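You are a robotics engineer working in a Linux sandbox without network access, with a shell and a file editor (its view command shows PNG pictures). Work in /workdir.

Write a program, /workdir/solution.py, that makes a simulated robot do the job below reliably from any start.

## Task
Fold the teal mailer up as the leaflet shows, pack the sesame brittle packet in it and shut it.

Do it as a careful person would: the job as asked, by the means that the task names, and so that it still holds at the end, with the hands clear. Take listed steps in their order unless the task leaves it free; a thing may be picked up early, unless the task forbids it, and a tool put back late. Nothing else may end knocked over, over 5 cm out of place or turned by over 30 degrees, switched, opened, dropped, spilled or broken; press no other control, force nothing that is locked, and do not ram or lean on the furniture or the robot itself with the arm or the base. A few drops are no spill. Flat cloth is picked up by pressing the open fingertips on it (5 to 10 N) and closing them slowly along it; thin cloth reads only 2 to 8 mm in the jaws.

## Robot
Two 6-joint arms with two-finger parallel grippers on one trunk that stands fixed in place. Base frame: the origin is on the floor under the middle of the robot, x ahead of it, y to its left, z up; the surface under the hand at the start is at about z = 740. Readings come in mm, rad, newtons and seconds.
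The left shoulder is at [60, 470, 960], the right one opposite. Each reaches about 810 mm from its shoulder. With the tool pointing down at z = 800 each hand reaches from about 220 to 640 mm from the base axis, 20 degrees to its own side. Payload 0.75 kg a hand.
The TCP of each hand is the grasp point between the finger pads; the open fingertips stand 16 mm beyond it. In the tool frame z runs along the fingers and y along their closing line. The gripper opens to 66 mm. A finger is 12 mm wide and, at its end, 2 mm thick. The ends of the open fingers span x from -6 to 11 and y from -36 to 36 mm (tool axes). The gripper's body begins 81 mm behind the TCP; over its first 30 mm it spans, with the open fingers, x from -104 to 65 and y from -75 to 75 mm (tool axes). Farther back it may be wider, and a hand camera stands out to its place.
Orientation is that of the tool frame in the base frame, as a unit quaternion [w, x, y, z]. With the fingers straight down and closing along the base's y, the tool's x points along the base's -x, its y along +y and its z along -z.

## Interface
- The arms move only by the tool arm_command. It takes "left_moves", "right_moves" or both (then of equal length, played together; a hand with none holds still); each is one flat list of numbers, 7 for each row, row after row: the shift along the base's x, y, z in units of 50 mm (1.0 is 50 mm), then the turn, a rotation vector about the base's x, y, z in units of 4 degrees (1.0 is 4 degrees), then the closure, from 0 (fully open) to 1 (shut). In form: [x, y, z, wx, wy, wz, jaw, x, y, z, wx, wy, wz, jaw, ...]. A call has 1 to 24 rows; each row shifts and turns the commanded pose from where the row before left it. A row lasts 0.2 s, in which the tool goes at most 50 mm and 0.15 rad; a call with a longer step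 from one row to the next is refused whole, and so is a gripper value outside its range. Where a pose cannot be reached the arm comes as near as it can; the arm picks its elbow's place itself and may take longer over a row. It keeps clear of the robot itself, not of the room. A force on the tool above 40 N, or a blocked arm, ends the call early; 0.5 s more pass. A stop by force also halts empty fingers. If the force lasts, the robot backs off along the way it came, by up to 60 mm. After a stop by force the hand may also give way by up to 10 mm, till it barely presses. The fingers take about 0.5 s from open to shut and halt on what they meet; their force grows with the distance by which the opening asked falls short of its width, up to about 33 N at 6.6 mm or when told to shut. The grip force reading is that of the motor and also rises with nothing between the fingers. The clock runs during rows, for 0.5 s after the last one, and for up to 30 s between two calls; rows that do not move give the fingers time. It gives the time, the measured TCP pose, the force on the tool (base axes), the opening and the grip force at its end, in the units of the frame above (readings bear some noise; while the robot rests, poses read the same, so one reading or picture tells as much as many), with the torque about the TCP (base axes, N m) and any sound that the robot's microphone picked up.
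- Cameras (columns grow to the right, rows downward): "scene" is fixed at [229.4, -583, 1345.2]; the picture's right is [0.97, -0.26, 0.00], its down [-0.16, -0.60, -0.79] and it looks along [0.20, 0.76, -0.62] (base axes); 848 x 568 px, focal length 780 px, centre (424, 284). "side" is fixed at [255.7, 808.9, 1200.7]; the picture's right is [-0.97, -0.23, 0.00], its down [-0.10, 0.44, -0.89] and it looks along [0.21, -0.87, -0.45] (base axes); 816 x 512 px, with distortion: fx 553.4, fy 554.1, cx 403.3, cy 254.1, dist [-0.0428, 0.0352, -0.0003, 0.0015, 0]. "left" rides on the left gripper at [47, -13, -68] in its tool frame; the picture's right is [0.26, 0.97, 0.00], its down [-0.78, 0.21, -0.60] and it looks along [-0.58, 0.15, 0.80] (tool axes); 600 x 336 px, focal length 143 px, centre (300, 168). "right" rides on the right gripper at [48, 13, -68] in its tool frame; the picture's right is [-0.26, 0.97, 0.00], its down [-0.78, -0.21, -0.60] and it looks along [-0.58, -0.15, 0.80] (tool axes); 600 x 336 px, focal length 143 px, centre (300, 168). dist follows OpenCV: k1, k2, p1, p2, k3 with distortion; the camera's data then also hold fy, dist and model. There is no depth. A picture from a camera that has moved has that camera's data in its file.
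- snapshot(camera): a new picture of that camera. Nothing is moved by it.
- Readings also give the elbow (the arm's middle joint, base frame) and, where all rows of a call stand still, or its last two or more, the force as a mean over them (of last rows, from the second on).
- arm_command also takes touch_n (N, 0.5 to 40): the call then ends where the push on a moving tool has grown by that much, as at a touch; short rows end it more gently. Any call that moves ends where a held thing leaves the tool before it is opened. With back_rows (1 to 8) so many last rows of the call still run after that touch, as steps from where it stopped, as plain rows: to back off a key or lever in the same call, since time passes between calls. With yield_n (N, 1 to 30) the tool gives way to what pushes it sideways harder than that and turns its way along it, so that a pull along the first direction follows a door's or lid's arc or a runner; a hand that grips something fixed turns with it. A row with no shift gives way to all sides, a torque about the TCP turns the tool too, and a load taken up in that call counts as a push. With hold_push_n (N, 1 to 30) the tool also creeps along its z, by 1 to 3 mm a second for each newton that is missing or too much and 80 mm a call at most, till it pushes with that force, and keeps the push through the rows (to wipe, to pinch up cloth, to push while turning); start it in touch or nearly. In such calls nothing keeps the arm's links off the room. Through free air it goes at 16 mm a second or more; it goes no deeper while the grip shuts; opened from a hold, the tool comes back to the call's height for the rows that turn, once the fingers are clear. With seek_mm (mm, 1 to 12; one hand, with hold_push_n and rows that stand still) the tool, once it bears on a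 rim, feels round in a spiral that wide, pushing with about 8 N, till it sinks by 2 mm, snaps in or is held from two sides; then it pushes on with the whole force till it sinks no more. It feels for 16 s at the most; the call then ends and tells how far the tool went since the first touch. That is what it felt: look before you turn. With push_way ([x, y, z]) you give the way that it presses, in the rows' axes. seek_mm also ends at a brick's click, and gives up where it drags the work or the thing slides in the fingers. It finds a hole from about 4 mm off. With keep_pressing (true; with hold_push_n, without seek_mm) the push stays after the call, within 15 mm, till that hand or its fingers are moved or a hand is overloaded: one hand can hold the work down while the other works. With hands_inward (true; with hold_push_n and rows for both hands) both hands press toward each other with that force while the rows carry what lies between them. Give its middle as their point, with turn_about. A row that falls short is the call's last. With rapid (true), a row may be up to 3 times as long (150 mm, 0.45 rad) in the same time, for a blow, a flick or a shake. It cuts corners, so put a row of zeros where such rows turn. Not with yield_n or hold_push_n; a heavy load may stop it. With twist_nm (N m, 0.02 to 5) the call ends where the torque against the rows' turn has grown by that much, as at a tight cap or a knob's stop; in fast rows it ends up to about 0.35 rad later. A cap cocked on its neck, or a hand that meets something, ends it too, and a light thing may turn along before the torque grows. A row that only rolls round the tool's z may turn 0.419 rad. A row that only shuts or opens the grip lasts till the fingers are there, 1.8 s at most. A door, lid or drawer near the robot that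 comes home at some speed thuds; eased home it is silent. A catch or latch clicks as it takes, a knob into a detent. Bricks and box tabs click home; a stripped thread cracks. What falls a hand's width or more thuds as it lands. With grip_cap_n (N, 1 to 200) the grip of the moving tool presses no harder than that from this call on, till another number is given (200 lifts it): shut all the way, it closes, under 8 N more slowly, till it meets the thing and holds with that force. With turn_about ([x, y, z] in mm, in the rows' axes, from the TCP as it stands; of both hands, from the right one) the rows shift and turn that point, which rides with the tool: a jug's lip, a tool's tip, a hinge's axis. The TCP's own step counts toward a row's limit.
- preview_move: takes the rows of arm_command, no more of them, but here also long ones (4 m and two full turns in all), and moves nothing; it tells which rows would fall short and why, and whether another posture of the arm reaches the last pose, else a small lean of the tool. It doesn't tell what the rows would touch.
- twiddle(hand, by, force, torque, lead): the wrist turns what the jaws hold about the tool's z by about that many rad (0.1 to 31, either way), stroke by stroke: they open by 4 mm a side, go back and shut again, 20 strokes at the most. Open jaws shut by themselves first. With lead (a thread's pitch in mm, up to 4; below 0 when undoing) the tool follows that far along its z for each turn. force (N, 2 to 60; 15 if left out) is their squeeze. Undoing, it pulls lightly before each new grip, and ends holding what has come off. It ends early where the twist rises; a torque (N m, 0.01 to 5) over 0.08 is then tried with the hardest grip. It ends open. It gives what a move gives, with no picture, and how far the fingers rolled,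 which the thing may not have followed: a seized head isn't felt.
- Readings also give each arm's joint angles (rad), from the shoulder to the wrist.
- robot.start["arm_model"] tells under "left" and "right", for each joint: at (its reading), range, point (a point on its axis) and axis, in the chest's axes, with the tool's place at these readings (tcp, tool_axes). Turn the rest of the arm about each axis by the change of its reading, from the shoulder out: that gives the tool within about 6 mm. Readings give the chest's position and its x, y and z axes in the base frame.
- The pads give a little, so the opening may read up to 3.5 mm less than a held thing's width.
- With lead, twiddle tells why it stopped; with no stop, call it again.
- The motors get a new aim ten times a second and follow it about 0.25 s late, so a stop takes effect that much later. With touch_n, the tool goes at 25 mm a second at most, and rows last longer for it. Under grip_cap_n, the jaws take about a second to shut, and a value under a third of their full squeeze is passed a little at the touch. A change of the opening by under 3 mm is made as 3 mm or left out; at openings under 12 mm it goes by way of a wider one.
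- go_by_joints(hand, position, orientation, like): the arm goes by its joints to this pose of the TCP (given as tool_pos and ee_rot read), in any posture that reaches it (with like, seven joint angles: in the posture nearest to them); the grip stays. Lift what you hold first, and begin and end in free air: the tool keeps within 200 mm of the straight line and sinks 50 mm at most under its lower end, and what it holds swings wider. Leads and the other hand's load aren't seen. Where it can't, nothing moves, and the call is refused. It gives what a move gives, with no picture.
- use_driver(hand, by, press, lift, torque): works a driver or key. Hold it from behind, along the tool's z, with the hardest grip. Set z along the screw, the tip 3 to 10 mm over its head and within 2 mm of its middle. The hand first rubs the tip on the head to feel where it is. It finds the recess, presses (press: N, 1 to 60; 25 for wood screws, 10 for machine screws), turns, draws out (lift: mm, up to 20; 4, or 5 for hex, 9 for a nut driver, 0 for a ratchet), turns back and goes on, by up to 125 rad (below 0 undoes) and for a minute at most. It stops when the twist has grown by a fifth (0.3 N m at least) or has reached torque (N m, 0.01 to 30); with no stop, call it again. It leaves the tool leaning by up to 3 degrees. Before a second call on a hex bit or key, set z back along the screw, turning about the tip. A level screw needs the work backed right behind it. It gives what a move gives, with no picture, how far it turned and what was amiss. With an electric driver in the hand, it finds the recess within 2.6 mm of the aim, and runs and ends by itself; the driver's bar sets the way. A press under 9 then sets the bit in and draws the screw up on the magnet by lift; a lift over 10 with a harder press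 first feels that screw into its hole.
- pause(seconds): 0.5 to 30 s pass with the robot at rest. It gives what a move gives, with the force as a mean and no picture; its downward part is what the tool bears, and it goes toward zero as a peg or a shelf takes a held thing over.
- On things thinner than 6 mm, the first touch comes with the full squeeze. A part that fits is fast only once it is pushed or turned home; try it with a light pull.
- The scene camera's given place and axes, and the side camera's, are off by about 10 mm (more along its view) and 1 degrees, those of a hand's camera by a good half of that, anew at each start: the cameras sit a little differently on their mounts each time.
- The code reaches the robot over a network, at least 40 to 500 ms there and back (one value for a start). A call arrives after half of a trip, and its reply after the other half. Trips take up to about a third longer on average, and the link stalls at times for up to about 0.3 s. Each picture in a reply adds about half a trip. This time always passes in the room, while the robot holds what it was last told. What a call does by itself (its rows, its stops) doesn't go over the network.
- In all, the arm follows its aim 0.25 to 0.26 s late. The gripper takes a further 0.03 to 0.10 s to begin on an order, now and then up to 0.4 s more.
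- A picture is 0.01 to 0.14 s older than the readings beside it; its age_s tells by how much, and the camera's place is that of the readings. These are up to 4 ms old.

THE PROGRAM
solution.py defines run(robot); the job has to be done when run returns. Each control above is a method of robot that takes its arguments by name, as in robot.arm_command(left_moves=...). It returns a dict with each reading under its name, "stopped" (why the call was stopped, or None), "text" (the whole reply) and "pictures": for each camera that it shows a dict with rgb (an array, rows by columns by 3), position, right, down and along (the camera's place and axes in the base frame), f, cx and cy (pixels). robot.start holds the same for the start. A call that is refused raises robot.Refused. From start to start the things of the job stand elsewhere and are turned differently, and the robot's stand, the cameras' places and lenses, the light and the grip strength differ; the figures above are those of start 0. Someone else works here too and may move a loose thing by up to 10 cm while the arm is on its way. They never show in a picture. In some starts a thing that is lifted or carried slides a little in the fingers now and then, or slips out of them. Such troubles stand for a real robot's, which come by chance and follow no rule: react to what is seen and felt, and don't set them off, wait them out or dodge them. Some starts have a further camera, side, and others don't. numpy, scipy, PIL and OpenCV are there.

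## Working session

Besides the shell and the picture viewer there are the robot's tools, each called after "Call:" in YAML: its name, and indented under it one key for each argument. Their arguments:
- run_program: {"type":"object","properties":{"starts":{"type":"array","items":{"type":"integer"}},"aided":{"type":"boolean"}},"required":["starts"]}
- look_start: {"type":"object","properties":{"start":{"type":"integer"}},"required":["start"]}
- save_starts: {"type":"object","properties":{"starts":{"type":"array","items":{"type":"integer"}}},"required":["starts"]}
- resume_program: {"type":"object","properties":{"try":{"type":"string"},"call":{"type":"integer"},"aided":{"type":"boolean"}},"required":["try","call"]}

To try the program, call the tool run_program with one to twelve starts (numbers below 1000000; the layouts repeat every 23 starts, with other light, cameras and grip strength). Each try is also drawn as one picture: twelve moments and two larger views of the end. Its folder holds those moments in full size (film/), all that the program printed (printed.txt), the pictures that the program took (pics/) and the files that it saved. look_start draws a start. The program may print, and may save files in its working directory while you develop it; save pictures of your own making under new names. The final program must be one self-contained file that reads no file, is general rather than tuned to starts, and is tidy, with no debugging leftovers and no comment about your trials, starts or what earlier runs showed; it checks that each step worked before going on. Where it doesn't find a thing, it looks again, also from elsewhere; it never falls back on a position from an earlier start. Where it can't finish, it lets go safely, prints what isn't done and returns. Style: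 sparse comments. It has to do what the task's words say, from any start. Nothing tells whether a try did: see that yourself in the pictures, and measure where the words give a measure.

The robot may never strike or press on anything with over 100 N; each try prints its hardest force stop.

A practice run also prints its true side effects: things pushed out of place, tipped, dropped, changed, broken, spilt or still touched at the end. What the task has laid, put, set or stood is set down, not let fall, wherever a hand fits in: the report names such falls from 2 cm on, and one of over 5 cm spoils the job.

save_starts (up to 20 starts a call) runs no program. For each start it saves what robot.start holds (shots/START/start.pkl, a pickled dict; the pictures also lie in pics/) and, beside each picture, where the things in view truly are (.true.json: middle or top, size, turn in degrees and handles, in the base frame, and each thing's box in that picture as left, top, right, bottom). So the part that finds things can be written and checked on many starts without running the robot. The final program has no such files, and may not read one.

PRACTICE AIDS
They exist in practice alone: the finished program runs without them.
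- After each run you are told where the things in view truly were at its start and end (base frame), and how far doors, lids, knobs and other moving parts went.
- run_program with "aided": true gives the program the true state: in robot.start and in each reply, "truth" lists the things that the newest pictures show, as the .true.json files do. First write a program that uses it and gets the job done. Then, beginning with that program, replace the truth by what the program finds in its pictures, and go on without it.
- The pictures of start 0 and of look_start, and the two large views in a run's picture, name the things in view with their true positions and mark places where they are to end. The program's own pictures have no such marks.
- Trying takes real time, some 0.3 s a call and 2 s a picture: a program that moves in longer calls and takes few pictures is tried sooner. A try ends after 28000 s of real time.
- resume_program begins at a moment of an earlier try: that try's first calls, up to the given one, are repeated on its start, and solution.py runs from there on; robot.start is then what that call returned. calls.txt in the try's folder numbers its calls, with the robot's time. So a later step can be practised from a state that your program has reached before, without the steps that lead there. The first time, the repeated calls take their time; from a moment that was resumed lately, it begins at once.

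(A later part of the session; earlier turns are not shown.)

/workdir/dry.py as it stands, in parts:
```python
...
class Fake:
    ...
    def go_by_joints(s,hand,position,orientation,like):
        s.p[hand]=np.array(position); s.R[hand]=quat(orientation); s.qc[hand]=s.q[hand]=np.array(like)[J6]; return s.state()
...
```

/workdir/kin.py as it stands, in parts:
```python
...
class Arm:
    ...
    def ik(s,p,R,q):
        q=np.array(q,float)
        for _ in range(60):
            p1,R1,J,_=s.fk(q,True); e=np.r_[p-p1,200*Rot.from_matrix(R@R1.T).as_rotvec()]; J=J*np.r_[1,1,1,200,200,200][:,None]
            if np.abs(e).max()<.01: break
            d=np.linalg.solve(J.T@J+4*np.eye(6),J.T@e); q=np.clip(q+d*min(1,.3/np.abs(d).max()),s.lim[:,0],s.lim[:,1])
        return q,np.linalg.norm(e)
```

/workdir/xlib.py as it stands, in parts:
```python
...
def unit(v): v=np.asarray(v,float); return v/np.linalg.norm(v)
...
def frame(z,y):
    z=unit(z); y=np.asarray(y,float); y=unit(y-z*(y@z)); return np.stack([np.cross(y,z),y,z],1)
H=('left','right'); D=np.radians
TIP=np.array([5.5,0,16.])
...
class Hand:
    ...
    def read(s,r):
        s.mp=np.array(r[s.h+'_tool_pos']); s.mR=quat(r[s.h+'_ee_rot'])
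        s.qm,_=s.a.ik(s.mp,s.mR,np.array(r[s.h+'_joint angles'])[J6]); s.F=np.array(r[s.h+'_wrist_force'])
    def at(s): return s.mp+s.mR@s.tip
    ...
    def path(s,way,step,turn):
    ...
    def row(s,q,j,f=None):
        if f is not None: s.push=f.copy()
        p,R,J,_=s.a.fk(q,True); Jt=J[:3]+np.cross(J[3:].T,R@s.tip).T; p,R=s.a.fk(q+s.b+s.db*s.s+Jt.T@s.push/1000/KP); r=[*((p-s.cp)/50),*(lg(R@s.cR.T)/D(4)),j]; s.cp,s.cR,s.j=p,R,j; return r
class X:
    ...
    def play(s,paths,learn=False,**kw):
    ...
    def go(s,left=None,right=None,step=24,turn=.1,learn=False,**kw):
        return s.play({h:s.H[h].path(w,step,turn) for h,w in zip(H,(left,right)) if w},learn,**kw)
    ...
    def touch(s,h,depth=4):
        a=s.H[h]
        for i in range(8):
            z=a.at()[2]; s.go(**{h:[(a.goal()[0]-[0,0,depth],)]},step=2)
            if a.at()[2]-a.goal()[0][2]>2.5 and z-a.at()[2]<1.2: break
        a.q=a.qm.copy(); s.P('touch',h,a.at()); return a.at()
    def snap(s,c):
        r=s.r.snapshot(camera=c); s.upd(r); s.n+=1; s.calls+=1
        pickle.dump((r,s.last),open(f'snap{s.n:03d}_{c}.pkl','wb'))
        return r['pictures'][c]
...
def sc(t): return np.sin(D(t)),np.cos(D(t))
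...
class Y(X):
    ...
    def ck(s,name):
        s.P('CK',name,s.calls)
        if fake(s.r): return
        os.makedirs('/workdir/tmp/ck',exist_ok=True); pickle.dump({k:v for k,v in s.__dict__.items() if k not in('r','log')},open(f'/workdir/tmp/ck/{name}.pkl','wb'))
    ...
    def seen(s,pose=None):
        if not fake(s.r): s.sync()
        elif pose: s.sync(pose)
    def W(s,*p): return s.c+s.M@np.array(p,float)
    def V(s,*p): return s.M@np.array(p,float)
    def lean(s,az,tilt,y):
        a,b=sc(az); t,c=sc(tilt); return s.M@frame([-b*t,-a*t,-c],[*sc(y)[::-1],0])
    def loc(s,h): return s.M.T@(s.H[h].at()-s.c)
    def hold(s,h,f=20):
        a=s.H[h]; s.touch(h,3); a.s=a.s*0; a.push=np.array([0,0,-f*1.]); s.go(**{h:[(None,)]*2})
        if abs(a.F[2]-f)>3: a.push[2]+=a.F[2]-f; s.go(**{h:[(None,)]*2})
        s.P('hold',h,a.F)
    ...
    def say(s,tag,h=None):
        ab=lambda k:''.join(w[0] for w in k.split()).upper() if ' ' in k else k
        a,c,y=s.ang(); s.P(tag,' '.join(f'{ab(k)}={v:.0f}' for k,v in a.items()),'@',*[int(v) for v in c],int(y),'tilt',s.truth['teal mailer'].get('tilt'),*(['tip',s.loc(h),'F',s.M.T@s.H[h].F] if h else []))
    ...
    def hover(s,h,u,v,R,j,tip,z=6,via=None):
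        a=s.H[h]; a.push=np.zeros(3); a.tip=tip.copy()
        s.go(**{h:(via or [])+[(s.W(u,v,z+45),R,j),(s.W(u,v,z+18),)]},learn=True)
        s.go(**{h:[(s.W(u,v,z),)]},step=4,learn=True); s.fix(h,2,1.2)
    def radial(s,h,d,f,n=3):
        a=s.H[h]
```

```bash
cd /workdir; cat vis.py; cat kin.py; cat solution.py
```

```text
import numpy as np, cv2
from scipy.spatial.transform import Rotation as Rot
def rv(v): return Rot.from_rotvec(v).as_matrix()
TABLE=740.; HALF=1.35
def panels():
    def sym(p): return p+[(-u,v) for u,v in p[::-1]]
    def arc(u,v,r,a,b): return [(u+r*np.cos(t),v+r*np.sin(t)) for t in np.radians(np.linspace(a,b,5))]
    P={'base':(None,None,None,sym([(85.9,-54),(85.9,54)])),
       'front':('base',(0,-54),(0,-1),sym([(83.5,-54),(83.5,-107.8)]+arc(0,-107.8,10.5,0,80))),
       'back':('base',(0,54),(0,1),sym([(83.5,54),(83.5,107)])),
       'lid':('back',(0,107),(0,1),sym([(75.3,107),(75.3,211.6)])),
       'tuck':('lid',(0,211.6),(0,1),sym([(70.4,211.6)]+arc(48.4,238.3,22,0,90)))}
    ear=[(82.4,57.5),(131,57.5),(133.3,60),(133.3,89.5),(108,104),(82.4,106)]
    inner=[(145.6,51.3),(198.5,48.5),(198.5,37.5),(202,36),(202,20.5),(198.5,19)]
    for s,k in ((-1,'-'),(1,'+')):
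        def add(name,parent,u,p): P[name+k]=(parent,(s*u,0),(s,0),[(s*a,b) for a,b in p])
        add('fear','front',82.4,[(u,-v) for u,v in ear]); add('bear','back',82.4,ear)
        add('outer','base',85.9,[(85.9,55.5),(138.8,55.5),(138.8,-55.5),(85.9,-55.5)])
        add('top','outer'+k,138.8,[(138.8,51.5),(145.6,51.5),(145.6,-51.5),(138.8,-51.5)])
        add('inner','top'+k,145.6,inner+[(u,-v) for u,v in inner[::-1]])
        add('wing','lid',74.5,[(74.5,206.5),(119.3,191),(119.3,155),(105,131),(90,115),(77,109),(74.5,109)])
    out={}
    for n,(par,at,d,p) in P.items():
        p=np.array(p,float)
        if np.sum(p[:,0]*np.roll(p[:,1],-1)-p[:,1]*np.roll(p[:,0],-1))<0: p=p[::-1]
        out[n]=(par,par and np.array([*at,0.]),par and np.cross([*d,0.],[0,0,1]),np.c_[p,np.zeros(len(p))])
    return out
PANELS=panels(); NAMES=list(PANELS)
def rim(p,step=4):
    S=[];N=[]
    for a,b in zip(p,np.roll(p,-1,0)):
        L=np.linalg.norm(b-a); n=max(1,int(L/step)); t=(b-a)/L
        S+=[a+(b-a)*(k+.5)/n for k in range(n)]; N+=[(t[1],-t[0],0)]*n
    return np.array(S),np.array(N)
RIMS={n:rim(p[3]) for n,p in PANELS.items()}
def frames(pose,ang):
    F={'base':(rv([0,0,np.radians(pose[2])]),np.array([pose[0],pose[1],TABLE+HALF]))}
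    for n,(par,at,ax,_) in PANELS.items():
        if par:
            R,t=F[par]; r=rv(ax*np.radians(ang.get(n,0))); F[n]=(R@r,t+R@(at-r@at))
    return F
class View:
    def __init__(s,c):
        s.p=np.array(c['position'],float); s.R=Rot.from_matrix(np.array([c['right'],c['down'],c['along']]).T).as_matrix()
        s.f=np.array([c['f'],c.get('fy',c['f'])]); s.c=np.array([c['cx'],c['cy']],float); s.k=c.get('dist'); s.rgb=c['rgb']
        f=c['rgb'].astype('f4'); s.chroma=cv2.GaussianBlur((f[...,1]+f[...,2])/2-f[...,0],(0,0),.7); s.light=cv2.GaussianBlur(f.max(2),(0,0),.7)
        s.teal=(s.chroma>20)&(s.chroma>.3*s.light)&(np.abs(f[...,1]-f[...,2])<.6*s.chroma+6)
        s.pivot=s.p.copy(); s.p0,s.R0=s.p.copy(),s.R.copy(); s.d=np.zeros(6); s.sigma=np.array([10,10,10,.02,.02,.02])
    def move(s,d):
        s.d=d; r=rv(d[3:]); s.p=s.pivot+d[:3]+r@(s.p0-s.pivot); s.R=r@s.R0
    def px(s,P):
        c=(P-s.p)@s.R; x=c[...,:2]/np.maximum(c[...,2:],1)
        if s.k is not None:
            r=np.minimum((x*x).sum(-1,keepdims=True),2); x=x*(1+s.k[0]*r+s.k[1]*r*r)
        return x*s.f+s.c-.5
    def depth(s,P): return (P-s.p)@s.R[:,2]
def sample(im,p): return cv2.remap(im,p[...,0].astype('f4'),p[...,1].astype('f4'),cv2.INTER_LINEAR,borderValue=np.nan)
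def inside(poly,q):
    a,b=poly[:,None,:2],np.roll(poly,-1,0)[:,None,:2]; dy=b[...,1]-a[...,1]
    return (((a[...,1]>q[:,1])!=(b[...,1]>q[:,1]))&(q[:,0]<a[...,0]+(q[:,1]-a[...,1])*(b[...,0]-a[...,0])/np.where(dy==0,1,dy))).sum(0)%2==1
def covered(F,eye,P):
    hit=np.zeros(len(P),bool)
    for n,(R,t) in F.items():
        o=(eye-t)@R; d=(P-eye)@R; k=(np.sign(o[2])*HALF-o[2])/np.where(np.abs(d[:,2])<1e-9,1e-9,d[:,2])
        hit|=(k>0)&inside(PANELS[n][3],o+k[:,None]*d)
    return hit
def outline(v,F):
    P=[];N=[];T=[];I=[]
    for i,(n,(R,t)) in enumerate(F.items()):
        S,U=RIMS[n]; side=np.sign((v.p-t)@R[:,2])
        P.append((S+[0,0,side*HALF])@R.T+t); N.append(U@R.T); T.append(np.cross([0,0,1],U)@R.T); I+=[i]*len(S)
    P,N,T=map(np.vstack,(P,N,T)); I=np.array(I); x=v.px(P); h,w=v.teal.shape
    k=(v.depth(P)>15)&(x>2).all(1)&(x<[w-3,h-3]).all(1); P,N,T,I,x=P[k],N[k],T[k],I[k],x[k]
    t=v.px(P+T*.5)-x; n=t[:,::-1]*[1,-1]/np.linalg.norm(t,axis=1,keepdims=True); g=((v.px(P+N*.5)-x)*n).sum(1)*2; n*=np.sign(g)[:,None]
    out=np.minimum(2.5/np.maximum(np.abs(g),1e-3),25)[:,None]
    k=~covered(F,v.p,P+N*out)&~covered(F,v.p,P+N*out*.3)&(np.abs(g)>.1)
    return P[k],x[k],n[k],I[k]
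def find_edges(v,x,n,reach):
    t=np.arange(-reach-5,reach+5.1,.5); Q=x[:,None]+t[None,:,None]*n[:,None]; C=sample(v.chroma,Q); L=sample(v.light,Q)
    a,b=C[:,6:-14],C[:,14:-6]; g=C[:,9:-11]-C[:,11:-9]; t=t[10:-10]
    ok=(a>20)&(a>.28*L[:,6:-14])&(b<.45*a)&(np.maximum(L[:,14:-6],L[:,20:])>.75*L[:,6:-14])&(g>.12*a)
    ok[:,1:-1]&=(g[:,1:-1]>=g[:,:-2])&(g[:,1:-1]>g[:,2:]); ok[:,[0,-1]]=False
    j=np.argmin(np.where(ok,np.abs(t),1e9),1); i=np.arange(len(x)); found=ok[i,j]; j=np.clip(j,1,len(t)-2)
    l,m,r=g[i,j-1],g[i,j],g[i,j+1]
    with np.errstate(all='ignore'): return np.where(found,t[j]+.25*(l-r)/(l-2*m+r),0),found
def chain(n): return [n]+chain(PANELS[n][0]) if PANELS[n][0] else []
def fit(views,pose,ang,loose={},spose=(.01,.01,.01),reach=(24,16,10,6,4,3,3)):
    free=list(loose); x0=np.r_[pose,[ang.get(n,0) for n in free],np.zeros(6*len(views))]; m=3+len(free)
    x=np.r_[x0[:m],np.concatenate([v.d for v in views])]; sig=np.r_[spose,[loose[n] for n in free],np.concatenate([v.sigma for v in views])]
    for r in reach:
        ang={**ang,**dict(zip(free,x[3:m]))}; F=frames(x[:3],ang); rows=[];res=[];total=0
        for k,v in enumerate(views):
            P,u,n,I=outline(v,F); total+=len(P)
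            if not len(P): continue
            e,ok=find_edges(v,u,n,r); P,u,n,I,e=P[ok],u[ok],n[ok],I[ok],e[ok]
            G=np.stack([((v.px(P+d*.2)-u)*n).sum(1)/.2 for d in np.eye(3)],1); J=np.zeros((len(P),len(x)))
            J[:,:2]=G[:,:2]; J[:,2]=np.cross(P-F['base'][1],G)[:,2]*np.pi/180
            for j,name in enumerate(free):
                R,t=F[name]; _,at,ax,_=PANELS[name]; below=np.array([name in chain(a) for a in NAMES])[I]
                J[:,3+j]=below*(np.cross(P-R@at-t,G)@(R@ax))*np.pi/180
            J[:,m+6*k:m+6*k+6]=-np.c_[G,np.cross(P-v.pivot-v.d[:3],G)]; rows.append(J); res.append(e)
        if not rows: return x[:3],ang,dict(n=0,good=0,total=total,sd=sig[:m],rms=9)
        J=np.vstack(rows); e=np.concatenate(res); dx=np.zeros(len(x))
        for c in (r/2,r/4,r/6):
            c=max(c,.6); w=1/(1+((e-J@dx)/c)**2)**2/(4*c)**2
            A=J.T@(J*w[:,None])+np.diag(sig**-2.); dx=np.linalg.solve(A,J.T@(w*e)+(x0-x)/sig**2)
        x=x+dx
        for k,v in enumerate(views): v.move(x[m+6*k:m+6*k+6])
    e=e-J@dx; good=np.abs(e)<1.2
    return x[:3],{**ang,**dict(zip(free,x[3:m]))},dict(n=len(e),good=int(good.sum()),total=total,sd=np.sqrt(np.diag(np.linalg.inv(A))),rms=np.sqrt(np.mean(e[good]**2)) if good.any() else 9)
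def draw(v,pose,ang,k=2):
    im=cv2.resize(v.rgb,None,fx=k,fy=k,interpolation=cv2.INTER_CUBIC); F=frames(pose,ang)
    for n,(R,t) in F.items():
        P=RIMS[n][0]@R.T+t+R[:,2]*HALF*np.sign((v.p-t)@R[:,2])
        for p in v.px(P[v.depth(P)>15]):
            if np.abs(p).max()<2000: cv2.circle(im,tuple(int(a) for a in (p+.5)*k),1,(255,255,0),-1)
    P,u,n,I=outline(v,F)
    if len(P):
        e,ok=find_edges(v,u,n,3)
        for p,g in zip(u,ok&(np.abs(e)<1.2)): cv2.circle(im,tuple(int(a) for a in (p+.5)*k),2,(0,255,0) if g else (255,0,0),-1)
    return im[...,::-1]
import numpy as np
from scipy.spatial.transform import Rotation as Rot
J6=[0,1,3,4,5,6]
def skew(a): return np.array([[0,-a[2],a[1]],[a[2],0,-a[0]],[-a[1],a[0],0]])
class Arm:
    def __init__(s,start,h):
        m=start['arm_model'][h]; c=np.array([0,0,960.])
        s.q0=np.array(m['at'])[J6]; s.lim=np.array(m['range'])[J6]; s.pt=np.array(m['point'])[J6]+c
        a=np.array(m['axis'])[J6]; s.ax=a/np.linalg.norm(a,axis=1)[:,None]
        s.p0=np.array(m['tcp'])+c; s.R0=Rot.from_matrix(np.array(m['tool_axes']).T).as_matrix()
        s.K=[skew(a) for a in s.ax]
    def fk(s,q,jac=False):
        R=np.eye(3);t=np.zeros(3);A=[];P=[]
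        for i in range(6):
            A.append(R@s.ax[i]);P.append(R@s.pt[i]+t)
            d=q[i]-s.q0[i];r=np.eye(3)+np.sin(d)*s.K[i]+(1-np.cos(d))*s.K[i]@s.K[i]
            t=t+R@(s.pt[i]-r@s.pt[i]);R=R@r
        p=R@s.p0+t
        if not jac: return p,R@s.R0
        A=np.array(A);P=np.array(P)
        return p,R@s.R0,np.vstack([np.cross(A,p-P).T,A.T]),P
    def ik(s,p,R,q):
        q=np.array(q,float)
        for _ in range(60):
            p1,R1,J,_=s.fk(q,True); e=np.r_[p-p1,200*Rot.from_matrix(R@R1.T).as_rotvec()]; J=J*np.r_[1,1,1,200,200,200][:,None]
            if np.abs(e).max()<.01: break
            d=np.linalg.solve(J.T@J+4*np.eye(6),J.T@e); q=np.clip(q+d*min(1,.3/np.abs(d).max()),s.lim[:,0],s.lim[:,1])
        return q,np.linalg.norm(e)
import sys; sys.path.insert(0,'/workdir')
from xlib import *
def run(robot):
    x=Y(robot,'a'); W,V,lean=x.W,x.V,x.lean
    x.go(left=[(W(0,200,100),)])
    x.hover('right',0,10,lean(-90,42,90),1,TIP,9); x.hold('right',20); x.seen(); x.snap('right')
    x.hover('left',0,270,lean(90,20,90),0,UP); x.snap('left')
    z0=x.touch('left',2)[2]-740
    def edge(h,u,v1):
        a=x.H[h]; a.push=np.array([0,0,0.]); x.go(**{h:[(W(u,v1,z0),)]},step=2); a.q=a.qm.copy(); x.say('contact',h); return x.loc(h)[1]
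    def arc(t,r,fr=0,ft=0,d=1,u=0):
        s,c=sc(t); return (W(u,d*(54+r*c),z0+r*s),None,None,V(0,d*(-fr*c-ft*s),-fr*s+ft*c))
    r0=edge('left',0,255)-54
    x.go(left=[arc(0,r0,8,0)])
    for a in (5,10,15,20):
        x.go(left=[arc(a,r0-a*a/300,8,a/10)],step=5); x.say(a,'left')
    x.go(left=[arc(t,r0,5,0) for t in (15,10,6)]+[arc(5,r0+14)],step=6); x.say('released','left')
    x.go(left=[(W(0,272,14),lean(90,36,90)),(W(0,272,6),)],learn=True); x.snap('left')
    z0=x.touch('left',2)[2]-740; r0=edge('left',0,251)-54; x.snap('left')
    for a in (5,10,20,30,40,50):
        x.go(left=[arc(a,r0-a*a/200,3,1)],step=5); x.say(a,'left')
    x.go(left=[arc(t,r0-8,0,0) for t in (40,30,20,12)]+[arc(6,r0+22)],step=10); x.say('released','left')
    x.off('right',15); x.go(left=[(W(0,280,130),),(W(0,140,130),)],right=[(W(0,-150,80),)])
    x.hover('left',0,80,lean(90,10,90),1,TIP,22); x.say('above')
    x.go(left=[(W(0,80,6),)],step=4); x.hold('left',10); x.say('seesaw'); x.snap('right');x.snap('scene'); x.ck('b')
```

View /workdir/start0/pics/000_scene.png

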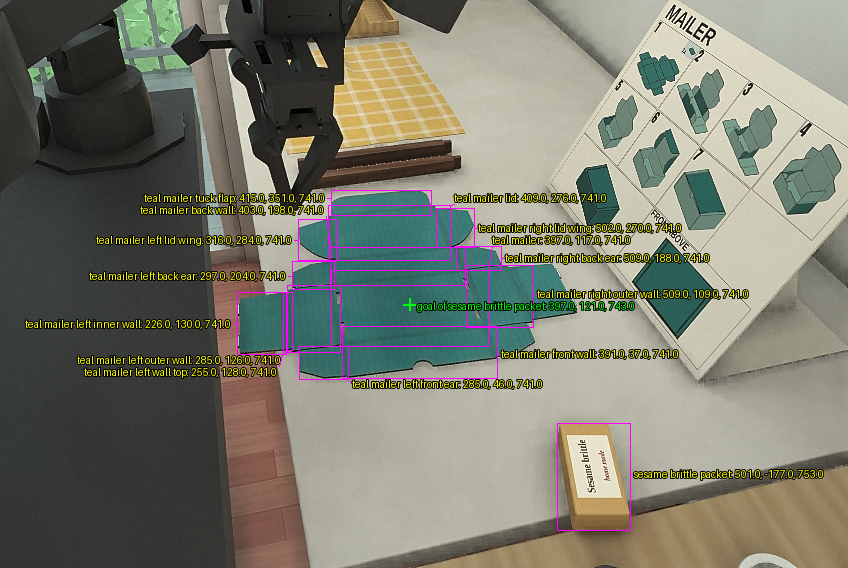

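```bash
cd /workdir; cat dry.py hull.py; python3 - <<'E'
s=open('xlib.py').read()
i=s.index('    def radial(')
s=s[:i]+'''    def anchor(s,h,f=(0,0,0)):
        a=s.H[h]; a.q=a.qm.copy(); a.row(a.q,a.j,np.array(f,float))
    def press(s,h,way,f,to=None,step=6):
        a=s.H[h]; way=unit(way); s.go(**{h:to or [(None,)]*3},step=step,hold_push_n=f,push_way=[float(v) for v in way]); s.anchor(h,way*f)
'''
open('xlib.py','w').write(s)
E
cat > solution.py <<'E'
import sys; sys.path.insert(0,'/workdir')
from xlib import *
def run(robot):
    x=Y(robot,'a'); W,V,lean=x.W,x.V,x.lean
    x.go(left=[(W(0,200,100),)])
    x.hover('right',0,25,lean(-90,42,90),1,TIP,9); x.hold('right',20); x.seen()
    x.hover('left',0,270,lean(90,20,90),0,UP)
    x.press('left',[0,0,-1],2); x.say('landed','left')
    x.L.push*=0; x.go(left=[(x.L.at()+V(0,-8,0),)],step=3); x.say('slid','left')
    x.press('left',V(0,-1,-.3),4,[(None,)]*8); x.say('edge','left')
    for a in (8,16,24,32,40,50,60):
        p=x.loc('left'); r=np.hypot(p[1]-54,p[2]); s,c=sc(a); s2,c2=sc(a+min(a,30)/2-4)
        if a<=32: x.press('left',V(0,-c2,-s2),4,[(W(0,54+r*c,r*s),lean(90,20+a*.6,90))])
        else: x.go(left=[(W(0,54+(r-12)*c,(r-12)*s),None,None,(0,0,0))],step=8)
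        x.say(a,'left')
    x.snap('scene')
    p=x.loc('left'); r=np.hypot(p[1]-54,p[2])
    x.go(left=[(W(0,54+(r+e)*sc(t)[1],(r+e)*sc(t)[0]),lean(90,l,90)) for t,e,l in ((50,5,45),(40,15,50),(30,30,55),(22,70,55))],step=12); x.say('released','left')
    x.snap('scene'); x.ck('b')
E
python3 dry.py 19
```

```text
import traceback,sys,os,pickle,json,runpy,numpy as np
sys.path.insert(0,'/workdir')
from xlib import *
class Fake:
    class Refused(Exception): pass
    def __init__(s,n):
        s.start=pickle.load(open(f'/workdir/shots/{n}/start.pkl','rb')); T={}
        for c in ['scene','side','left','right']:
            for t in json.load(open(f'/workdir/shots/{n}/pics/000_{c}.true.json'))['things']: T[t['name']]=t
        s.start['truth']=list(T.values()); s.A={h:Arm(s.start,h) for h in H}
        s.p={h:np.array(s.start[h+'_tool_pos']) for h in H}; s.R={h:quat(s.start[h+'_ee_rot']) for h in H}
        s.qc={h:s.A[h].q0.copy() for h in H}; s.q={h:s.A[h].q0.copy() for h in H}; s.n=0; s.j={h:0 for h in H}
    def restore(s,x):
        for h in H:
            a=x.H[h]; s.p[h]=a.cp.copy(); s.R[h]=a.cR.copy(); s.qc[h]=a.q.copy(); s.q[h]=a.qm.copy(); s.j[h]=a.j
        s.start['truth']=list(x.truth.values()); s.n=x.calls
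    def check(s):
        from hull import clash
        for k,v in clash(s.A,s.q,s.j).items():
            if v<s.worst.get(k,8): s.worst[k]=v
    def state(s):
        r=dict(s.start); s.n+=1; r['text']=''
        for h in H:
            p,R=s.A[h].fk(s.q[h]); o=33*(1-s.j[h]); low=min((p+R@[x,y,16])[2] for x in (0,11) for y in (-o,o))
            p[2]+=max(0,740-low); q=Rot.from_matrix(R).as_quat()
            r[h+'_tool_pos']=list(p); r[h+'_ee_rot']=[q[3],*q[:3]]; r[h+'_joint angles']=list(np.insert(s.q[h],2,0)); r[h+'_opening']=2*o
        return r
    def arm_command(s,**k):
        s.worst={}; n=len(k.get('left_moves') or k['right_moves'])//7; assert n<=24
        for i in range(n):
            for h in H:
                if h+'_moves' not in k: continue
                w=np.reshape(k[h+'_moves'],(-1,7))[i]
                assert np.linalg.norm(w[:3])<=1 and np.linalg.norm(w[3:6])*D(4)<=.15 and 0<=w[6]<=1
                s.p[h]=s.p[h]+w[:3]*50; s.R[h]=rv(w[3:6]*D(4))@s.R[h]; s.j[h]=w[6]
                s.qc[h],e=s.A[h].ik(s.p[h],s.R[h],s.qc[h])
                if e>1 or abs(s.qc[h][4])<.12: s.worst[h+' ik/sing']=s.qc[h][4]
                s.q[h]=np.clip(s.q[h],s.qc[h]-DB,s.qc[h]+DB)
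            s.check()
        if s.worst: print('call',s.n+1,'line',[f.lineno for f in traceback.extract_stack() if 'solution' in f.filename],{a:round(float(b),2) for a,b in s.worst.items()})
        return s.state()
    def snapshot(s,camera): s.n+=1; return {'pictures':s.start['pictures'],'truth':s.start['truth']}
    def go_by_joints(s,hand,position,orientation,like):
        s.p[hand]=np.array(position); s.R[hand]=quat(orientation); s.qc[hand]=s.q[hand]=np.array(like)[J6]; return s.state()
    def pause(s,seconds): return s.state()
    def preview_move(s,**k): return {"text":""}
if __name__=='__main__':
    os.makedirs('/workdir/tmp/dry',exist_ok=True); os.chdir('/workdir/tmp/dry')
    f=Fake(int(sys.argv[1])); runpy.run_path('/workdir/solution.py')['run'](f); print('dry ok',f.n)
import numpy as np
from scipy.spatial import cKDTree
def box(x,y,z,d=12):
    g=[np.linspace(a,b,max(2,int((b-a)/d)+2)) for a,b in (x,y,z)]; P=np.stack(np.meshgrid(*g),-1).reshape(-1,3)
    return P[np.any([(P[:,i]==g[i][0])|(P[:,i]==g[i][-1]) for i in range(3)],0)]
def fingers(j):
    o=33*(1-j); P=[]
    for d in np.linspace(0,97,17):
        for x in np.linspace(.5-min(d*.55,32),10.5+min(d*.19,14),4):
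            for y in (o+d*.08,o+min(2+d*.5,75-o,42)): P+=[(x,y,16-d),(x,-y,16-d)]
    return np.array(P)
BODY=np.vstack([box((-35,35),(-75,75),(-111,-81)),box((-104,-35),(-30,30),(-125,-81)),box((35,65),(-30,30),(-100,-58)),box((-35,35),(-35,35),(-190,-111))])
def cloud(A,q,j):
    p,R,J,P=A.fk(q,True); H=np.vstack([fingers(j),BODY])@R.T+p; H[:,2]+=max(0,740-H[:-len(BODY),2].min())
    return H,np.vstack([np.linspace(P[2],P[4],16),np.linspace(P[4],p-R[:,2]*190,3)])
def clash(A,q,j):
    C={h:cloud(A[h],q[h],j[h]) for h in A}; o={}
    (a,la),(b,lb)=C.values(); ta,tb=cKDTree(a),cKDTree(b)
    o['hands']=min(ta.query(b)[0].min()-8,ta.query(lb)[0].min()-35,tb.query(la)[0].min()-35,cKDTree(la).query(lb)[0].min()-70)
    for h,(a,l) in C.items():
        o[h+' table']=a[-len(BODY):,2].min()-740
        d=lambda a:np.hypot(np.maximum(a[:,0]-177,0),np.maximum(a[:,2]-833,0)).min()
        o[h+' platform']=min(d(a)-15,d(l)-50)
    return o
dry ok 35
```

Call:
resume_program:
  try: "runs/019_start19"
  call: 10
  aided: true

```text
start 19: the program ran to its end; ended at 67 s after 25 calls; force stops 0; side effects: gift mailer is still touched; picture: runs/023_start19/film.png
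truly, at the start (base frame, mm): teal mailer middle [420.0, -13.0, 741.0], turned 4.0 degrees; sesame brittle packet middle [466.0, -183.0, 753.0], turned -156.0 degrees; teal mailer inside top [420.0, -9.0, 743.0], turned 4.0 degrees; pleated sleeve middle [505.0, -400.0, 782.0], turned 90.0 degrees; carbon cartridge middle [395.0, -365.0, 776.0], turned 90.0 degrees; teal mailer left lid wing middle [315.0, 141.0, 741.0], turned to 0.0 degrees (shut 90.0, open 0.0); teal mailer left back ear middle [309.0, 59.0, 741.0], turned to 0.0 degrees (shut 90.0, open 0.0); teal mailer lid middle [409.0, 146.0, 741.0], turned to -0.0 degrees (shut 90.0, open 0.0); teal mailer back wall middle [414.0, 67.0, 741.0], turned to -0.0 degrees (shut 90.0, open 0.0); teal mailer tuck flap middle [404.0, 221.0, 741.0], turned to -0.0 degrees (shut 90.0, open 0.0); teal mailer left outer wall middle [308.0, -21.0, 741.0], turned to -0.0 degrees (shut 90.0, open 0.0); teal mailer left wall top middle [278.0, -23.0, 741.0], turned to 0.0 degrees (shut 90.0, open 0.0); teal mailer left inner wall middle [249.0, -25.0, 741.0], turned to 0.0 degrees (shut 90.0, open 0.0); teal mailer right lid wing middle [502.0, 154.0, 741.0], turned to 0.0 degrees (shut 90.0, open 0.0); teal mailer right back ear middle [520.0, 73.0, 741.0], turned to 0.0 degrees (shut 90.0, open 0.0); filter lever middle [286.0, -360.0, 749.0], turned -120.0 degrees
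truly, at the end (base frame, mm): teal mailer middle [384.0, 46.0, 741.0], turned 3.0 degrees; sesame brittle packet middle [466.0, -183.0, 753.0], turned -156.0 degrees; teal mailer inside top [384.0, 50.0, 743.0], turned 3.0 degrees; teal mailer back wall middle [380.0, 127.0, 742.0], turned to 0.3 degrees (shut 90.0, open 0.0); teal mailer front wall middle [388.0, -34.0, 742.0], turned to 0.1 degrees (shut 90.0, open 0.0); teal mailer right outer wall middle [497.0, 52.0, 742.0], turned to 0.1 degrees (shut 90.0, open 0.0); teal mailer tuck flap middle [372.0, 280.0, 742.0], turned to 0.3 degrees (shut 90.0, open 0.0); teal mailer left outer wall middle [272.0, 40.0, 742.0], turned to 0.0 degrees (shut 90.0, open 0.0); teal mailer right back ear middle [486.0, 130.0, 742.0], turned to 0.8 degrees (shut 90.0, open 0.0); teal mailer left back ear middle [274.0, 120.0, 742.0], turned to 0.3 degrees (shut 90.0, open 0.0); holder bar middle [385.0, 371.0, 750.0], turned -180.0 degrees; teal mailer right front ear middle [494.0, -28.0, 742.0], turned to 0.1 degrees (shut 90.0, open 0.0); teal mailer right wall top middle [526.0, 53.0, 742.0], turned to 0.0 degrees (shut 90.0, open 0.0); teal mailer lid middle [376.0, 205.0, 742.0], turned to -0.4 degrees (shut 90.0, open 0.0); teal mailer left front ear middle [282.0, -38.0, 742.0], turned to 0.3 degrees (shut 90.0, open 0.0); teal mailer left wall top middle [242.0, 39.0, 742.0], turned to -0.0 degrees (shut 90.0, open 0.0)
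truly, parts that move: teal mailer left lid wing turns from 90 (shut) to 0 (open) degrees: 0 at the start, 0 to 0.5 on the way, 0.5 at the end; teal mailer left back ear turns from 90 (shut) to 0 (open) degrees: 0 at the start, 0 to 0.3 on the way, 0.3 at the end; teal mailer lid turns from 90 (shut) to 0 (open) degrees: -0 at the start, -0.4 to 6.3 on the way, -0.4 at the end; teal mailer back wall turns from 90 (shut) to 0 (open) degrees: -0 at the start, -0.1 to 2.4 on the way, 0.3 at the end; teal mailer tuck flap turns from 90 (shut) to 0 (open) degrees: -0 at the start, -0 to 2.2 on the way, 0.3 at the end; teal mailer left outer wall turns from 90 (shut) to 0 (open) degrees: -0 at the start, -0 to -0 on the way, 0 at the end; teal mailer left wall top turns from 90 (shut) to 0 (open) degrees: 0 at the start, 0 to 0 on the way, -0 at the end; teal mailer left inner wall turns from 90 (shut) to 0 (open) degrees: 0 at the start, 0 to 0 on the way, 0 at the end
```

```bash
cd /workdir; R=$(ls -d runs/* | tail -1); echo $R; cat $R/log.txt | cut -c1-260
```

```text
runs/023_start19
touch right [383.9  74.6 749.5]
hold right [12.2 16.  18.8]
landed  @ 385 47 3 tilt 0 tip [ -1.6 269.6   2.6] F [0.4 0.6 4.6]
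slid  @ 385 47 3 tilt 0 tip [  0.2 262.1   3.7] F [-5.4  3.6  3.7]
edge  @ 384 47 3 tilt 0 tip [  1.6 256.8   0.6] F [-6.5  7.4  5.6]
8 lid=6 BW=2 TF=2 @ 384 47 3 tilt 0 tip [  1.8 254.4  27. ] F [ 7.2  6.4 -4.5]
16  @ 384 46 3 tilt 0 tip [ -2.4 237.3  57.7] F [ 6.7 -3.3 -6.2]
24  @ 384 46 3 tilt 0 tip [  0.2 223.5  73.6] F [ 0.1  0.1 -6.6]
32  @ 384 46 3 tilt 0 tip [  0.3 203.6  91.8] F [ 0.6  1.3 -5.1]
40  @ 384 46 3 tilt 0 tip [ -1.2 179.6 104.9] F [-0.8  0.5 -5.7]
50  @ 384 46 3 tilt 0 tip [ -1.6 152.2 113.4] F [-5.9  4.5  1. ]
60  @ 384 46 3 tilt 0 tip [ -1.8 123.9 116.9] F [-6.1  5.5  1.5]
released  @ 384 46 3 tilt 0 tip [ -1.2 245.7  75.9] F [ 1.3 -1.1  3.3]
CK b 35
```

```bash
cd /workdir; cat runs/022_start19/log.txt | cut -c1-200; cat runs/023_start19/calls.txt | cut -c1-220 | sed -n 20,34p
```

```text
touch right [386.6  61.6 751.2]
hold right [10.2  9.5 20.2]
touch left [370.3 316.7 740.1]
contact  @ 385 48 3 tilt 0 tip [  1.1 257.8   0. ] F [-7.7  7.8  5.7]
5 lid=4 BW=3 @ 385 48 3 tilt 0 tip [  1.9 256.6  18.5] F [-3.1  9.  -6. ]
10 lid=7 BW=5 TF=1 @ 385 47 3 tilt 0 tip [  2.1 253.7  37.3] F [-1.6  7.9 -5.8]
15 lid=10 BW=8 TF=3 @ 385 47 3 tilt 0 tip [  2.3 249.3  54.4] F [-1.8  7.4 -5.2]
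20 lid=13 BW=10 TF=4 @ 385 47 3 tilt 0 tip [  2.5 243.1  71.4] F [-1.   7.8 -4.2]
released TF=1 @ 385 47 3 tilt 0 tip [  2.1 268.9  20.9] F [ 7.4 -3.1 -5. ]
touch left [371.7 319.3 739.2]
STOP stopped in row 10 (left hand): the force on the tool passed its limit at 40 N (the readings are from after the stop); the commanded pose is now the measured one
20 43.0 s arm_command
21 44.3 s arm_command
22 45.5 s arm_command
23 47.0 s arm_command
24 48.4 s arm_command
25 51.0 s arm_command
26 52.9 s arm_command
27 54.9 s arm_command
28 56.6 s arm_command
29 58.5 s arm_command
30 60.1 s arm_command
31 61.8 s arm_command
32 63.5 s arm_command
33 63.6 s snapshot
34 67.2 s arm_command
```

```bash
cd /workdir; cat > solution.py <<'E'
import sys; sys.path.insert(0,'/workdir')
from xlib import *
def run(robot):
    x=Y(robot,'a'); W,V,lean=x.W,x.V,x.lean
    x.go(left=[(W(0,200,100),)])
    x.hover('right',0,25,lean(-90,42,90),1,TIP,9); x.hold('right',20); x.seen()
    x.hover('left',0,270,lean(90,20,90),0,UP)
    z0=x.touch('left',2)[2]-740
    def edge(h,u,v1):
        a=x.H[h]; a.push=np.array([0,0,0.]); x.go(**{h:[(W(u,v1,z0),)]},step=2); a.q=a.qm.copy(); x.say('contact',h); return x.loc(h)[1]
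    def arc(t,r,fr=0,ft=0,d=1,u=0,l=20):
        s,c=sc(t); return (W(u,d*(54+r*c),z0+r*s),lean(90,l,90),None,V(0,d*(-fr*c-ft*s),-fr*s+ft*c))
    r0=edge('left',0,255)-54
    x.go(left=[arc(0,r0,8,0)])
    for a in (5,10,15,20,25,30,35,40,45,50):
        x.go(left=[arc(a,r0-a*a/300,8,a/10,l=20-max(0,a-20))],step=5); x.say(a,'left')
    x.go(left=[arc(t,r0-t*t/300+e,0,0,l=l) for t,e,l in ((40,3,0),(30,6,10),(20,12,20),(18,35,20))],step=10); x.say('released','left')
    x.snap('scene'); x.ck('b')
E
python3 dry.py 19
```

```text
dry ok 41
```

Call:
resume_program:
  try: "runs/019_start19"
  call: 10
  aided: true

```text
start 19: the program ran to its end; ended at 76 s after 31 calls; force stops 0; side effects: gift mailer is still touched; picture: runs/024_start19/film.png
truly, at the start (base frame, mm): teal mailer middle [420.0, -13.0, 741.0], turned 4.0 degrees; sesame brittle packet middle [466.0, -183.0, 753.0], turned -156.0 degrees; teal mailer inside top [420.0, -9.0, 743.0], turned 4.0 degrees; pleated sleeve middle [505.0, -400.0, 782.0], turned 90.0 degrees; carbon cartridge middle [395.0, -365.0, 776.0], turned 90.0 degrees; teal mailer left lid wing middle [315.0, 141.0, 741.0], turned to 0.0 degrees (shut 90.0, open 0.0); teal mailer left back ear middle [309.0, 59.0, 741.0], turned to 0.0 degrees (shut 90.0, open 0.0); teal mailer lid middle [409.0, 146.0, 741.0], turned to -0.0 degrees (shut 90.0, open 0.0); teal mailer back wall middle [414.0, 67.0, 741.0], turned to -0.0 degrees (shut 90.0, open 0.0); teal mailer tuck flap middle [404.0, 221.0, 741.0], turned to -0.0 degrees (shut 90.0, open 0.0); teal mailer left outer wall middle [308.0, -21.0, 741.0], turned to -0.0 degrees (shut 90.0, open 0.0); teal mailer left wall top middle [278.0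, -23.0, 741.0], turned to 0.0 degrees (shut 90.0, open 0.0); teal mailer left inner wall middle [249.0, -25.0, 741.0], turned to 0.0 degrees (shut 90.0, open 0.0); teal mailer right lid wing middle [502.0, 154.0, 741.0], turned to 0.0 degrees (shut 90.0, open 0.0); teal mailer right back ear middle [520.0, 73.0, 741.0], turned to 0.0 degrees (shut 90.0, open 0.0); filter lever middle [286.0, -360.0, 749.0], turned -120.0 degrees
truly, at the end (base frame, mm): teal mailer middle [384.0, 46.0, 741.0], turned 3.0 degrees; sesame brittle packet middle [466.0, -183.0, 753.0], turned -156.0 degrees; teal mailer inside top [384.0, 50.0, 743.0], turned 3.0 degrees; teal mailer back wall middle [380.0, 127.0, 741.0], turned to 0.0 degrees (shut 90.0, open 0.0); teal mailer tuck flap middle [371.0, 280.0, 755.0], turned to 0.5 degrees (shut 90.0, open 0.0); teal mailer front wall middle [389.0, -34.0, 742.0], turned to 0.1 degrees (shut 90.0, open 0.0); teal mailer right outer wall middle [497.0, 52.0, 742.0], turned to 0.0 degrees (shut 90.0, open 0.0); holder bar middle [385.0, 371.0, 750.0], turned -180.0 degrees; teal mailer left outer wall middle [272.0, 40.0, 741.0], turned to 0.0 degrees (shut 90.0, open 0.0); teal mailer right back ear middle [486.0, 131.0, 742.0], turned to 0.8 degrees (shut 90.0, open 0.0); teal mailer left back ear middle [274.0, 119.0, 742.0], turned to 0.3 degrees (shut 90.0, open 0.0); teal mailer lid middle [375.0, 205.0, 747.0], turned to 6.1 degrees (shut 90.0, open 0.0); teal mailer right front ear middle [494.0, -27.0, 742.0], turned to 0.1 degrees (shut 90.0, open 0.0); teal mailer right wall top middle [526.0, 54.0, 742.0], turned to 0.0 degrees (shut 90.0, open 0.0); teal mailer left front ear middle [283.0, -39.0, 742.0], turned to 0.3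 degrees (shut 90.0, open 0.0); teal mailer left wall top middle [242.0, 38.0, 742.0], turned to -0.0 degrees (shut 90.0, open 0.0)
truly, parts that move: teal mailer left lid wing turns from 90 (shut) to 0 (open) degrees: 0 at the start, 0 to 0.5 on the way, 0.5 at the end; teal mailer left back ear turns from 90 (shut) to 0 (open) degrees: 0 at the start, 0 to 0.3 on the way, 0.3 at the end; teal mailer lid turns from 90 (shut) to 0 (open) degrees: -0 at the start, -0 to 26.9 on the way, 6.1 at the end; teal mailer back wall turns from 90 (shut) to 0 (open) degrees: -0 at the start, -0.1 to 14.1 on the way, 0 at the end; teal mailer tuck flap turns from 90 (shut) to 0 (open) degrees: -0 at the start, -0 to 5.2 on the way, 0.5 at the end; teal mailer left outer wall turns from 90 (shut) to 0 (open) degrees: -0 at the start, -0 to -0 on the way, 0 at the end; teal mailer left wall top turns from 90 (shut) to 0 (open) degrees: 0 at the start, 0 to 0 on the way, -0 at the end; teal mailer left inner wall turns from 90 (shut) to 0 (open) degrees: 0 at the start, 0 to 0 on the way, 0 at the end
```

```bash
cd /workdir; R=$(ls -d runs/* | tail -1); echo $R; cat $R/log.txt | cut -c1-260
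```

```text
runs/024_start19
touch right [384.2  74.9 750.3]
hold right [11.1 15.9 18.1]
touch left [368.5 318.3 739.8]
contact  @ 385 47 3 tilt 0 tip [  2.1 259.5   0.1] F [-7.8 10.2 10.5]
5 lid=3 BW=3 @ 384 47 3 tilt 0 tip [  1.7 256.   19.6] F [-1.2  4.6 -7.1]
10 lid=6 BW=6 TF=1 @ 384 47 3 tilt 0 tip [  1.8 253.3  37.9] F [-0.6  4.7 -6.7]
15 lid=9 BW=8 TF=2 @ 384 47 3 tilt 0 tip [  1.8 248.5  55.6] F [-0.   5.4 -5.4]
20 lid=12 BW=11 TF=3 @ 384 47 3 tilt 0 tip [  1.8 242.5  72.5] F [ 0.1  5.  -6.3]
25 lid=15 BW=14 TF=5 @ 384 46 3 tilt 0 tip [  2.2 234.8  88.7] F [ 1.3  5.  -4.6]
30 lid=20 BW=14 TF=5 @ 384 46 3 tilt 0 tip [  2.  226.2 101.5] F [-5.2  9.9  1. ]
35 lid=27 BW=14 TF=5 @ 384 46 3 tilt 0 tip [  1.1 214.5 115.5] F [-6.   9.5  0.6]
40 lid=6 @ 384 46 3 tilt 0 tip [ -4.  197.4 127.4] F [-6.6  5.9  0.1]
45 lid=6 @ 384 46 3 tilt 0 tip [ -4.7 184.8 137.6] F [-6.5  7.  -0.8]
50 lid=6 @ 384 46 3 tilt 0 tip [ -5.6 170.5 147.1] F [-6.6  8.6  0.2]
released lid=6 @ 384 46 3 tilt 0 tip [ -0.5 279.7  76.3] F [ 7.4 -3.7 -3.8]
CK b 41
```

```bash
cd /workdir; cp solution.py tmp/exp_lidlift.py; cat > solution.py <<'E'
import sys; sys.path.insert(0,'/workdir')
from xlib import *
def run(robot):
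    x=X(robot); x.quiet=True; rng=np.random.default_rng(1); out=[]
    for h,sg in zip(H,(1,-1)):
        a=x.H[h]; a.db*=0; p=np.array([330,sg*200,1000.]); R=frame([0,0,-1],[0,1,0]); a.q,_=a.a.ik(p,R,a.qm); a.cp,a.cR=p,R
        r=robot.go_by_joints(hand=h,position=list(p),orientation=[0,0,1,0],like=[float(v) for v in np.insert(a.q,2,0)]); a.read(r)
    for X0,Y0,Z,az,t,yd in [(330,200,900,90,0,90),(300,150,850,90,40,90),(400,130,850,90,40,90),(480,160,850,90,40,0),(520,230,860,90,20,0),(420,170,860,90,0,90),(400,320,860,90,20,90),(300,300,880,90,10,45),
        (420,170,950,45,30,45),(520,200,950,120,30,90),(340,140,960,150,25,120),(280,160,960,90,15,90),(450,140,870,130,35,130),(380,200,870,60,45,60)]:
        w={}
        for h,sg in zip(H,(1,-1)):
            a,b=sc(az*sg); s,c=sc(t); w[h]=[([X0,Y0*sg,Z],frame([-b*s,-a*s,-c],[*sc(90+(yd-90)*sg)[::-1],0]))]
        x.go(**w,step=40,turn=.14); q0={h:x.H[h].q.copy() for h in H}; d=rng.choice([-1,1],6)*[.02,.045,.035,.03,.03,.03]
        for k in (1,-1):
            x.play({h:[(q0[h]+d*k*f,0) for f in (1.6,1.1,.6,.1,-.25,-.5,-.6)] for h in H})
            for h in H: a=x.H[h]; out.append((h,a.q.copy(),a.qm.copy(),-k*np.sign(d),a.F,x.last[h+'_torque']))
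    pickle.dump((robot.start['arm_model'],out),open('cal.pkl','wb'))
E
python3 dry.py 19
```

```text
dry ok 44
```

Call:
run_program:
  starts: [19,3]
  aided: true

```text
start 19: the program ran to its end; ended at 97 s after 44 calls; force stops 0; side effects: none; picture: runs/025_start19/film.png
truly, at the start (base frame, mm): teal mailer middle [420.0, -13.0, 741.0], turned 4.0 degrees; sesame brittle packet middle [466.0, -183.0, 753.0], turned -156.0 degrees; teal mailer inside top [420.0, -9.0, 743.0], turned 4.0 degrees; pleated sleeve middle [505.0, -400.0, 782.0], turned 90.0 degrees; carbon cartridge middle [395.0, -365.0, 776.0], turned 90.0 degrees; teal mailer left lid wing middle [315.0, 141.0, 741.0], turned to 0.0 degrees (shut 90.0, open 0.0); teal mailer left back ear middle [309.0, 59.0, 741.0], turned to 0.0 degrees (shut 90.0, open 0.0); teal mailer lid middle [409.0, 146.0, 741.0], turned to -0.0 degrees (shut 90.0, open 0.0); teal mailer back wall middle [414.0, 67.0, 741.0], turned to -0.0 degrees (shut 90.0, open 0.0); teal mailer tuck flap middle [404.0, 221.0, 741.0], turned to -0.0 degrees (shut 90.0, open 0.0); teal mailer left outer wall middle [308.0, -21.0, 741.0], turned to -0.0 degrees (shut 90.0, open 0.0); teal mailer left wall top middle [278.0, -23.0, 741.0], turned to 0.0 degrees (shut 90.0, open 0.0); teal mailer left inner wall middle [249.0, -25.0, 741.0], turned to 0.0 degrees (shut 90.0, open 0.0); teal mailer right lid wing middle [502.0, 154.0, 741.0], turned to 0.0 degrees (shut 90.0, open 0.0); teal mailer right back ear middle [520.0, 73.0, 741.0], turned to 0.0 degrees (shut 90.0, open 0.0); filter lever middle [286.0, -360.0, 749.0], turned -120.0 degrees
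truly, at the end (base frame, mm): teal mailer middle [420.0, -13.0, 741.0], turned 4.0 degrees; sesame brittle packet middle [466.0, -183.0, 753.0], turned -156.0 degrees; teal mailer inside top [420.0, -9.0, 743.0], turned 4.0 degrees; teal mailer tuck flap middle [404.0, 221.0, 741.0], turned to -0.0 degrees (shut 90.0, open 0.0); teal mailer lid middle [409.0, 146.0, 741.0], turned to -0.0 degrees (shut 90.0, open 0.0); teal mailer left lid wing middle [315.0, 141.0, 741.0], turned to 0.0 degrees (shut 90.0, open 0.0); teal mailer front wall middle [426.0, -93.0, 741.0], turned to 0.0 degrees (shut 90.0, open 0.0); teal mailer right lid wing middle [502.0, 154.0, 741.0], turned to 0.0 degrees (shut 90.0, open 0.0); carbon cartridge middle [395.0, -365.0, 776.0], turned 90.0 degrees; teal mailer left front ear middle [320.0, -99.0, 741.0], turned to -0.0 degrees (shut 90.0, open 0.0); teal mailer back wall middle [414.0, 67.0, 741.0], turned to -0.0 degrees (shut 90.0, open 0.0); holder bar middle [385.0, 371.0, 750.0], turned -180.0 degrees; teal mailer left back ear middle [309.0, 59.0, 741.0], turned to 0.0 degrees (shut 90.0, open 0.0); filter lever middle [286.0, -360.0, 749.0], turned -120.0 degrees; teal mailer right front ear middle [531.0, -85.0, 741.0], turned to -0.0 degrees (shut 90.0, open 0.0); teal mailer right back ear middle [520.0, 73.0, 741.0], turned to 0.0 degrees (shut 90.0, open 0.0)
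truly, parts that move: teal mailer left lid wing turns from 90 (shut) to 0 (open) degrees: 0 at the start, 0 to 0 on the way, 0 at the end; teal mailer left back ear turns from 90 (shut) to 0 (open) degrees: 0 at the start, 0 to 0 on the way, 0 at the end; teal mailer lid turns from 90 (shut) to 0 (open) degrees: -0 at the start, -0 to -0 on the way, -0 at the end; teal mailer back wall turns from 90 (shut) to 0 (open) degrees: -0 at the start, -0 to -0 on the way, -0 at the end; teal mailer tuck flap turns from 90 (shut) to 0 (open) degrees: -0 at the start, -0 to -0 on the way, -0 at the end; teal mailer left outer wall turns from 90 (shut) to 0 (open) degrees: -0 at the start, -0 to -0 on the way, -0 at the end; teal mailer left wall top turns from 90 (shut) to 0 (open) degrees: 0 at the start, 0 to 0 on the way, 0 at the end; teal mailer left inner wall turns from 90 (shut) to 0 (open) degrees: 0 at the start, 0 to 0 on the way, 0 at the end

start 3: the program ran to its end; ended at 101 s after 44 calls; force stops 0; side effects: none; picture: runs/025_start3/film.png
truly, at the start (base frame, mm): teal mailer middle [388.0, 162.0, 741.0], turned -66.0 degrees; sesame brittle packet middle [413.0, -142.0, 753.0], turned 4.0 degrees; teal mailer inside top [392.0, 164.0, 743.0], turned -66.0 degrees; teal mailer left back ear middle [418.0, 291.0, 741.0], turned to 0.0 degrees (shut 90.0, open 0.0); teal mailer left lid wing middle [498.0, 312.0, 741.0], turned to 0.0 degrees (shut 90.0, open 0.0); teal mailer back wall middle [462.0, 195.0, 741.0], turned to -0.0 degrees (shut 90.0, open 0.0); teal mailer lid middle [534.0, 226.0, 741.0], turned to -0.0 degrees (shut 90.0, open 0.0); teal mailer left outer wall middle [343.0, 265.0, 741.0], turned to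 -0.0 degrees (shut 90.0, open 0.0); teal mailer left wall top middle [331.0, 293.0, 741.0], turned to 0.0 degrees (shut 90.0, open 0.0); holder bar middle [435.0, 421.0, 750.0], turned -180.0 degrees; teal mailer left inner wall middle [320.0, 320.0, 741.0], turned to 0.0 degrees (shut 90.0, open 0.0); teal mailer tuck flap middle [603.0, 256.0, 741.0], turned to -0.0 degrees (shut 90.0, open 0.0); teal mailer right front ear middle [358.0, 34.0, 741.0], turned to -0.0 degrees (shut 90.0, open 0.0); holder bar middle [435.0, 473.0, 750.0], turned -180.0 degrees; teal mailer right inner wall middle [457.0, 5.0, 741.0], turned to 0.0 degrees (shut 90.0, open 0.0); teal mailer left front ear middle [273.0, 228.0, 741.0], turned to -0.0 degrees (shut 90.0, open 0.0)
truly, at the end (base frame, mm): teal mailer middle [388.0, 162.0, 741.0], turned -66.0 degrees; sesame brittle packet middle [413.0, -142.0, 753.0], turned 4.0 degrees; teal mailer inside top [392.0, 164.0, 743.0], turned -66.0 degrees; teal mailer back wall middle [462.0, 195.0, 741.0], turned to -0.0 degrees (shut 90.0, open 0.0); carbon cartridge middle [445.0, -315.0, 776.0], turned 90.0 degrees; teal mailer left outer wall middle [343.0, 265.0, 741.0], turned to -0.0 degrees (shut 90.0, open 0.0); teal mailer left back ear middle [418.0, 291.0, 741.0], turned to 0.0 degrees (shut 90.0, open 0.0); teal mailer left wall top middle [331.0, 293.0, 741.0], turned to 0.0 degrees (shut 90.0, open 0.0); filter lever middle [336.0, -310.0, 749.0], turned -120.0 degrees; teal mailer front wall middle [315.0, 130.0, 741.0], turned to 0.0 degrees (shut 90.0, open 0.0); teal mailer left front ear middle [273.0, 228.0, 741.0], turned to -0.0 degrees (shut 90.0, open 0.0); teal mailer left inner wall middle [320.0, 320.0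, 741.0], turned to 0.0 degrees (shut 90.0, open 0.0); teal mailer lid middle [534.0, 226.0, 741.0], turned to -0.0 degrees (shut 90.0, open 0.0); teal mailer left lid wing middle [498.0, 312.0, 741.0], turned to 0.0 degrees (shut 90.0, open 0.0); teal mailer right outer wall middle [433.0, 59.0, 741.0], turned to -0.0 degrees (shut 90.0, open 0.0); teal mailer right back ear middle [503.0, 97.0, 741.0], turned to 0.0 degrees (shut 90.0, open 0.0)
truly, parts that move: teal mailer left back ear turns from 90 (shut) to 0 (open) degrees: 0 at the start, 0 to 0 on the way, 0 at the end; teal mailer left lid wing turns from 90 (shut) to 0 (open) degrees: 0 at the start, 0 to 0 on the way, 0 at the end; teal mailer back wall turns from 90 (shut) to 0 (open) degrees: -0 at the start, -0 to -0 on the way, -0 at the end; teal mailer lid turns from 90 (shut) to 0 (open) degrees: -0 at the start, -0 to -0 on the way, -0 at the end; teal mailer left outer wall turns from 90 (shut) to 0 (open) degrees: -0 at the start, -0 to -0 on the way, -0 at the end; teal mailer left wall top turns from 90 (shut) to 0 (open) degrees: 0 at the start, 0 to 0 on the way, 0 at the end; teal mailer left inner wall turns from 90 (shut) to 0 (open) degrees: 0 at the start, 0 to 0 on the way, 0 at the end; teal mailer tuck flap turns from 90 (shut) to 0 (open) degrees: -0 at the start, -0 to -0 on the way, -0 at the end
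```

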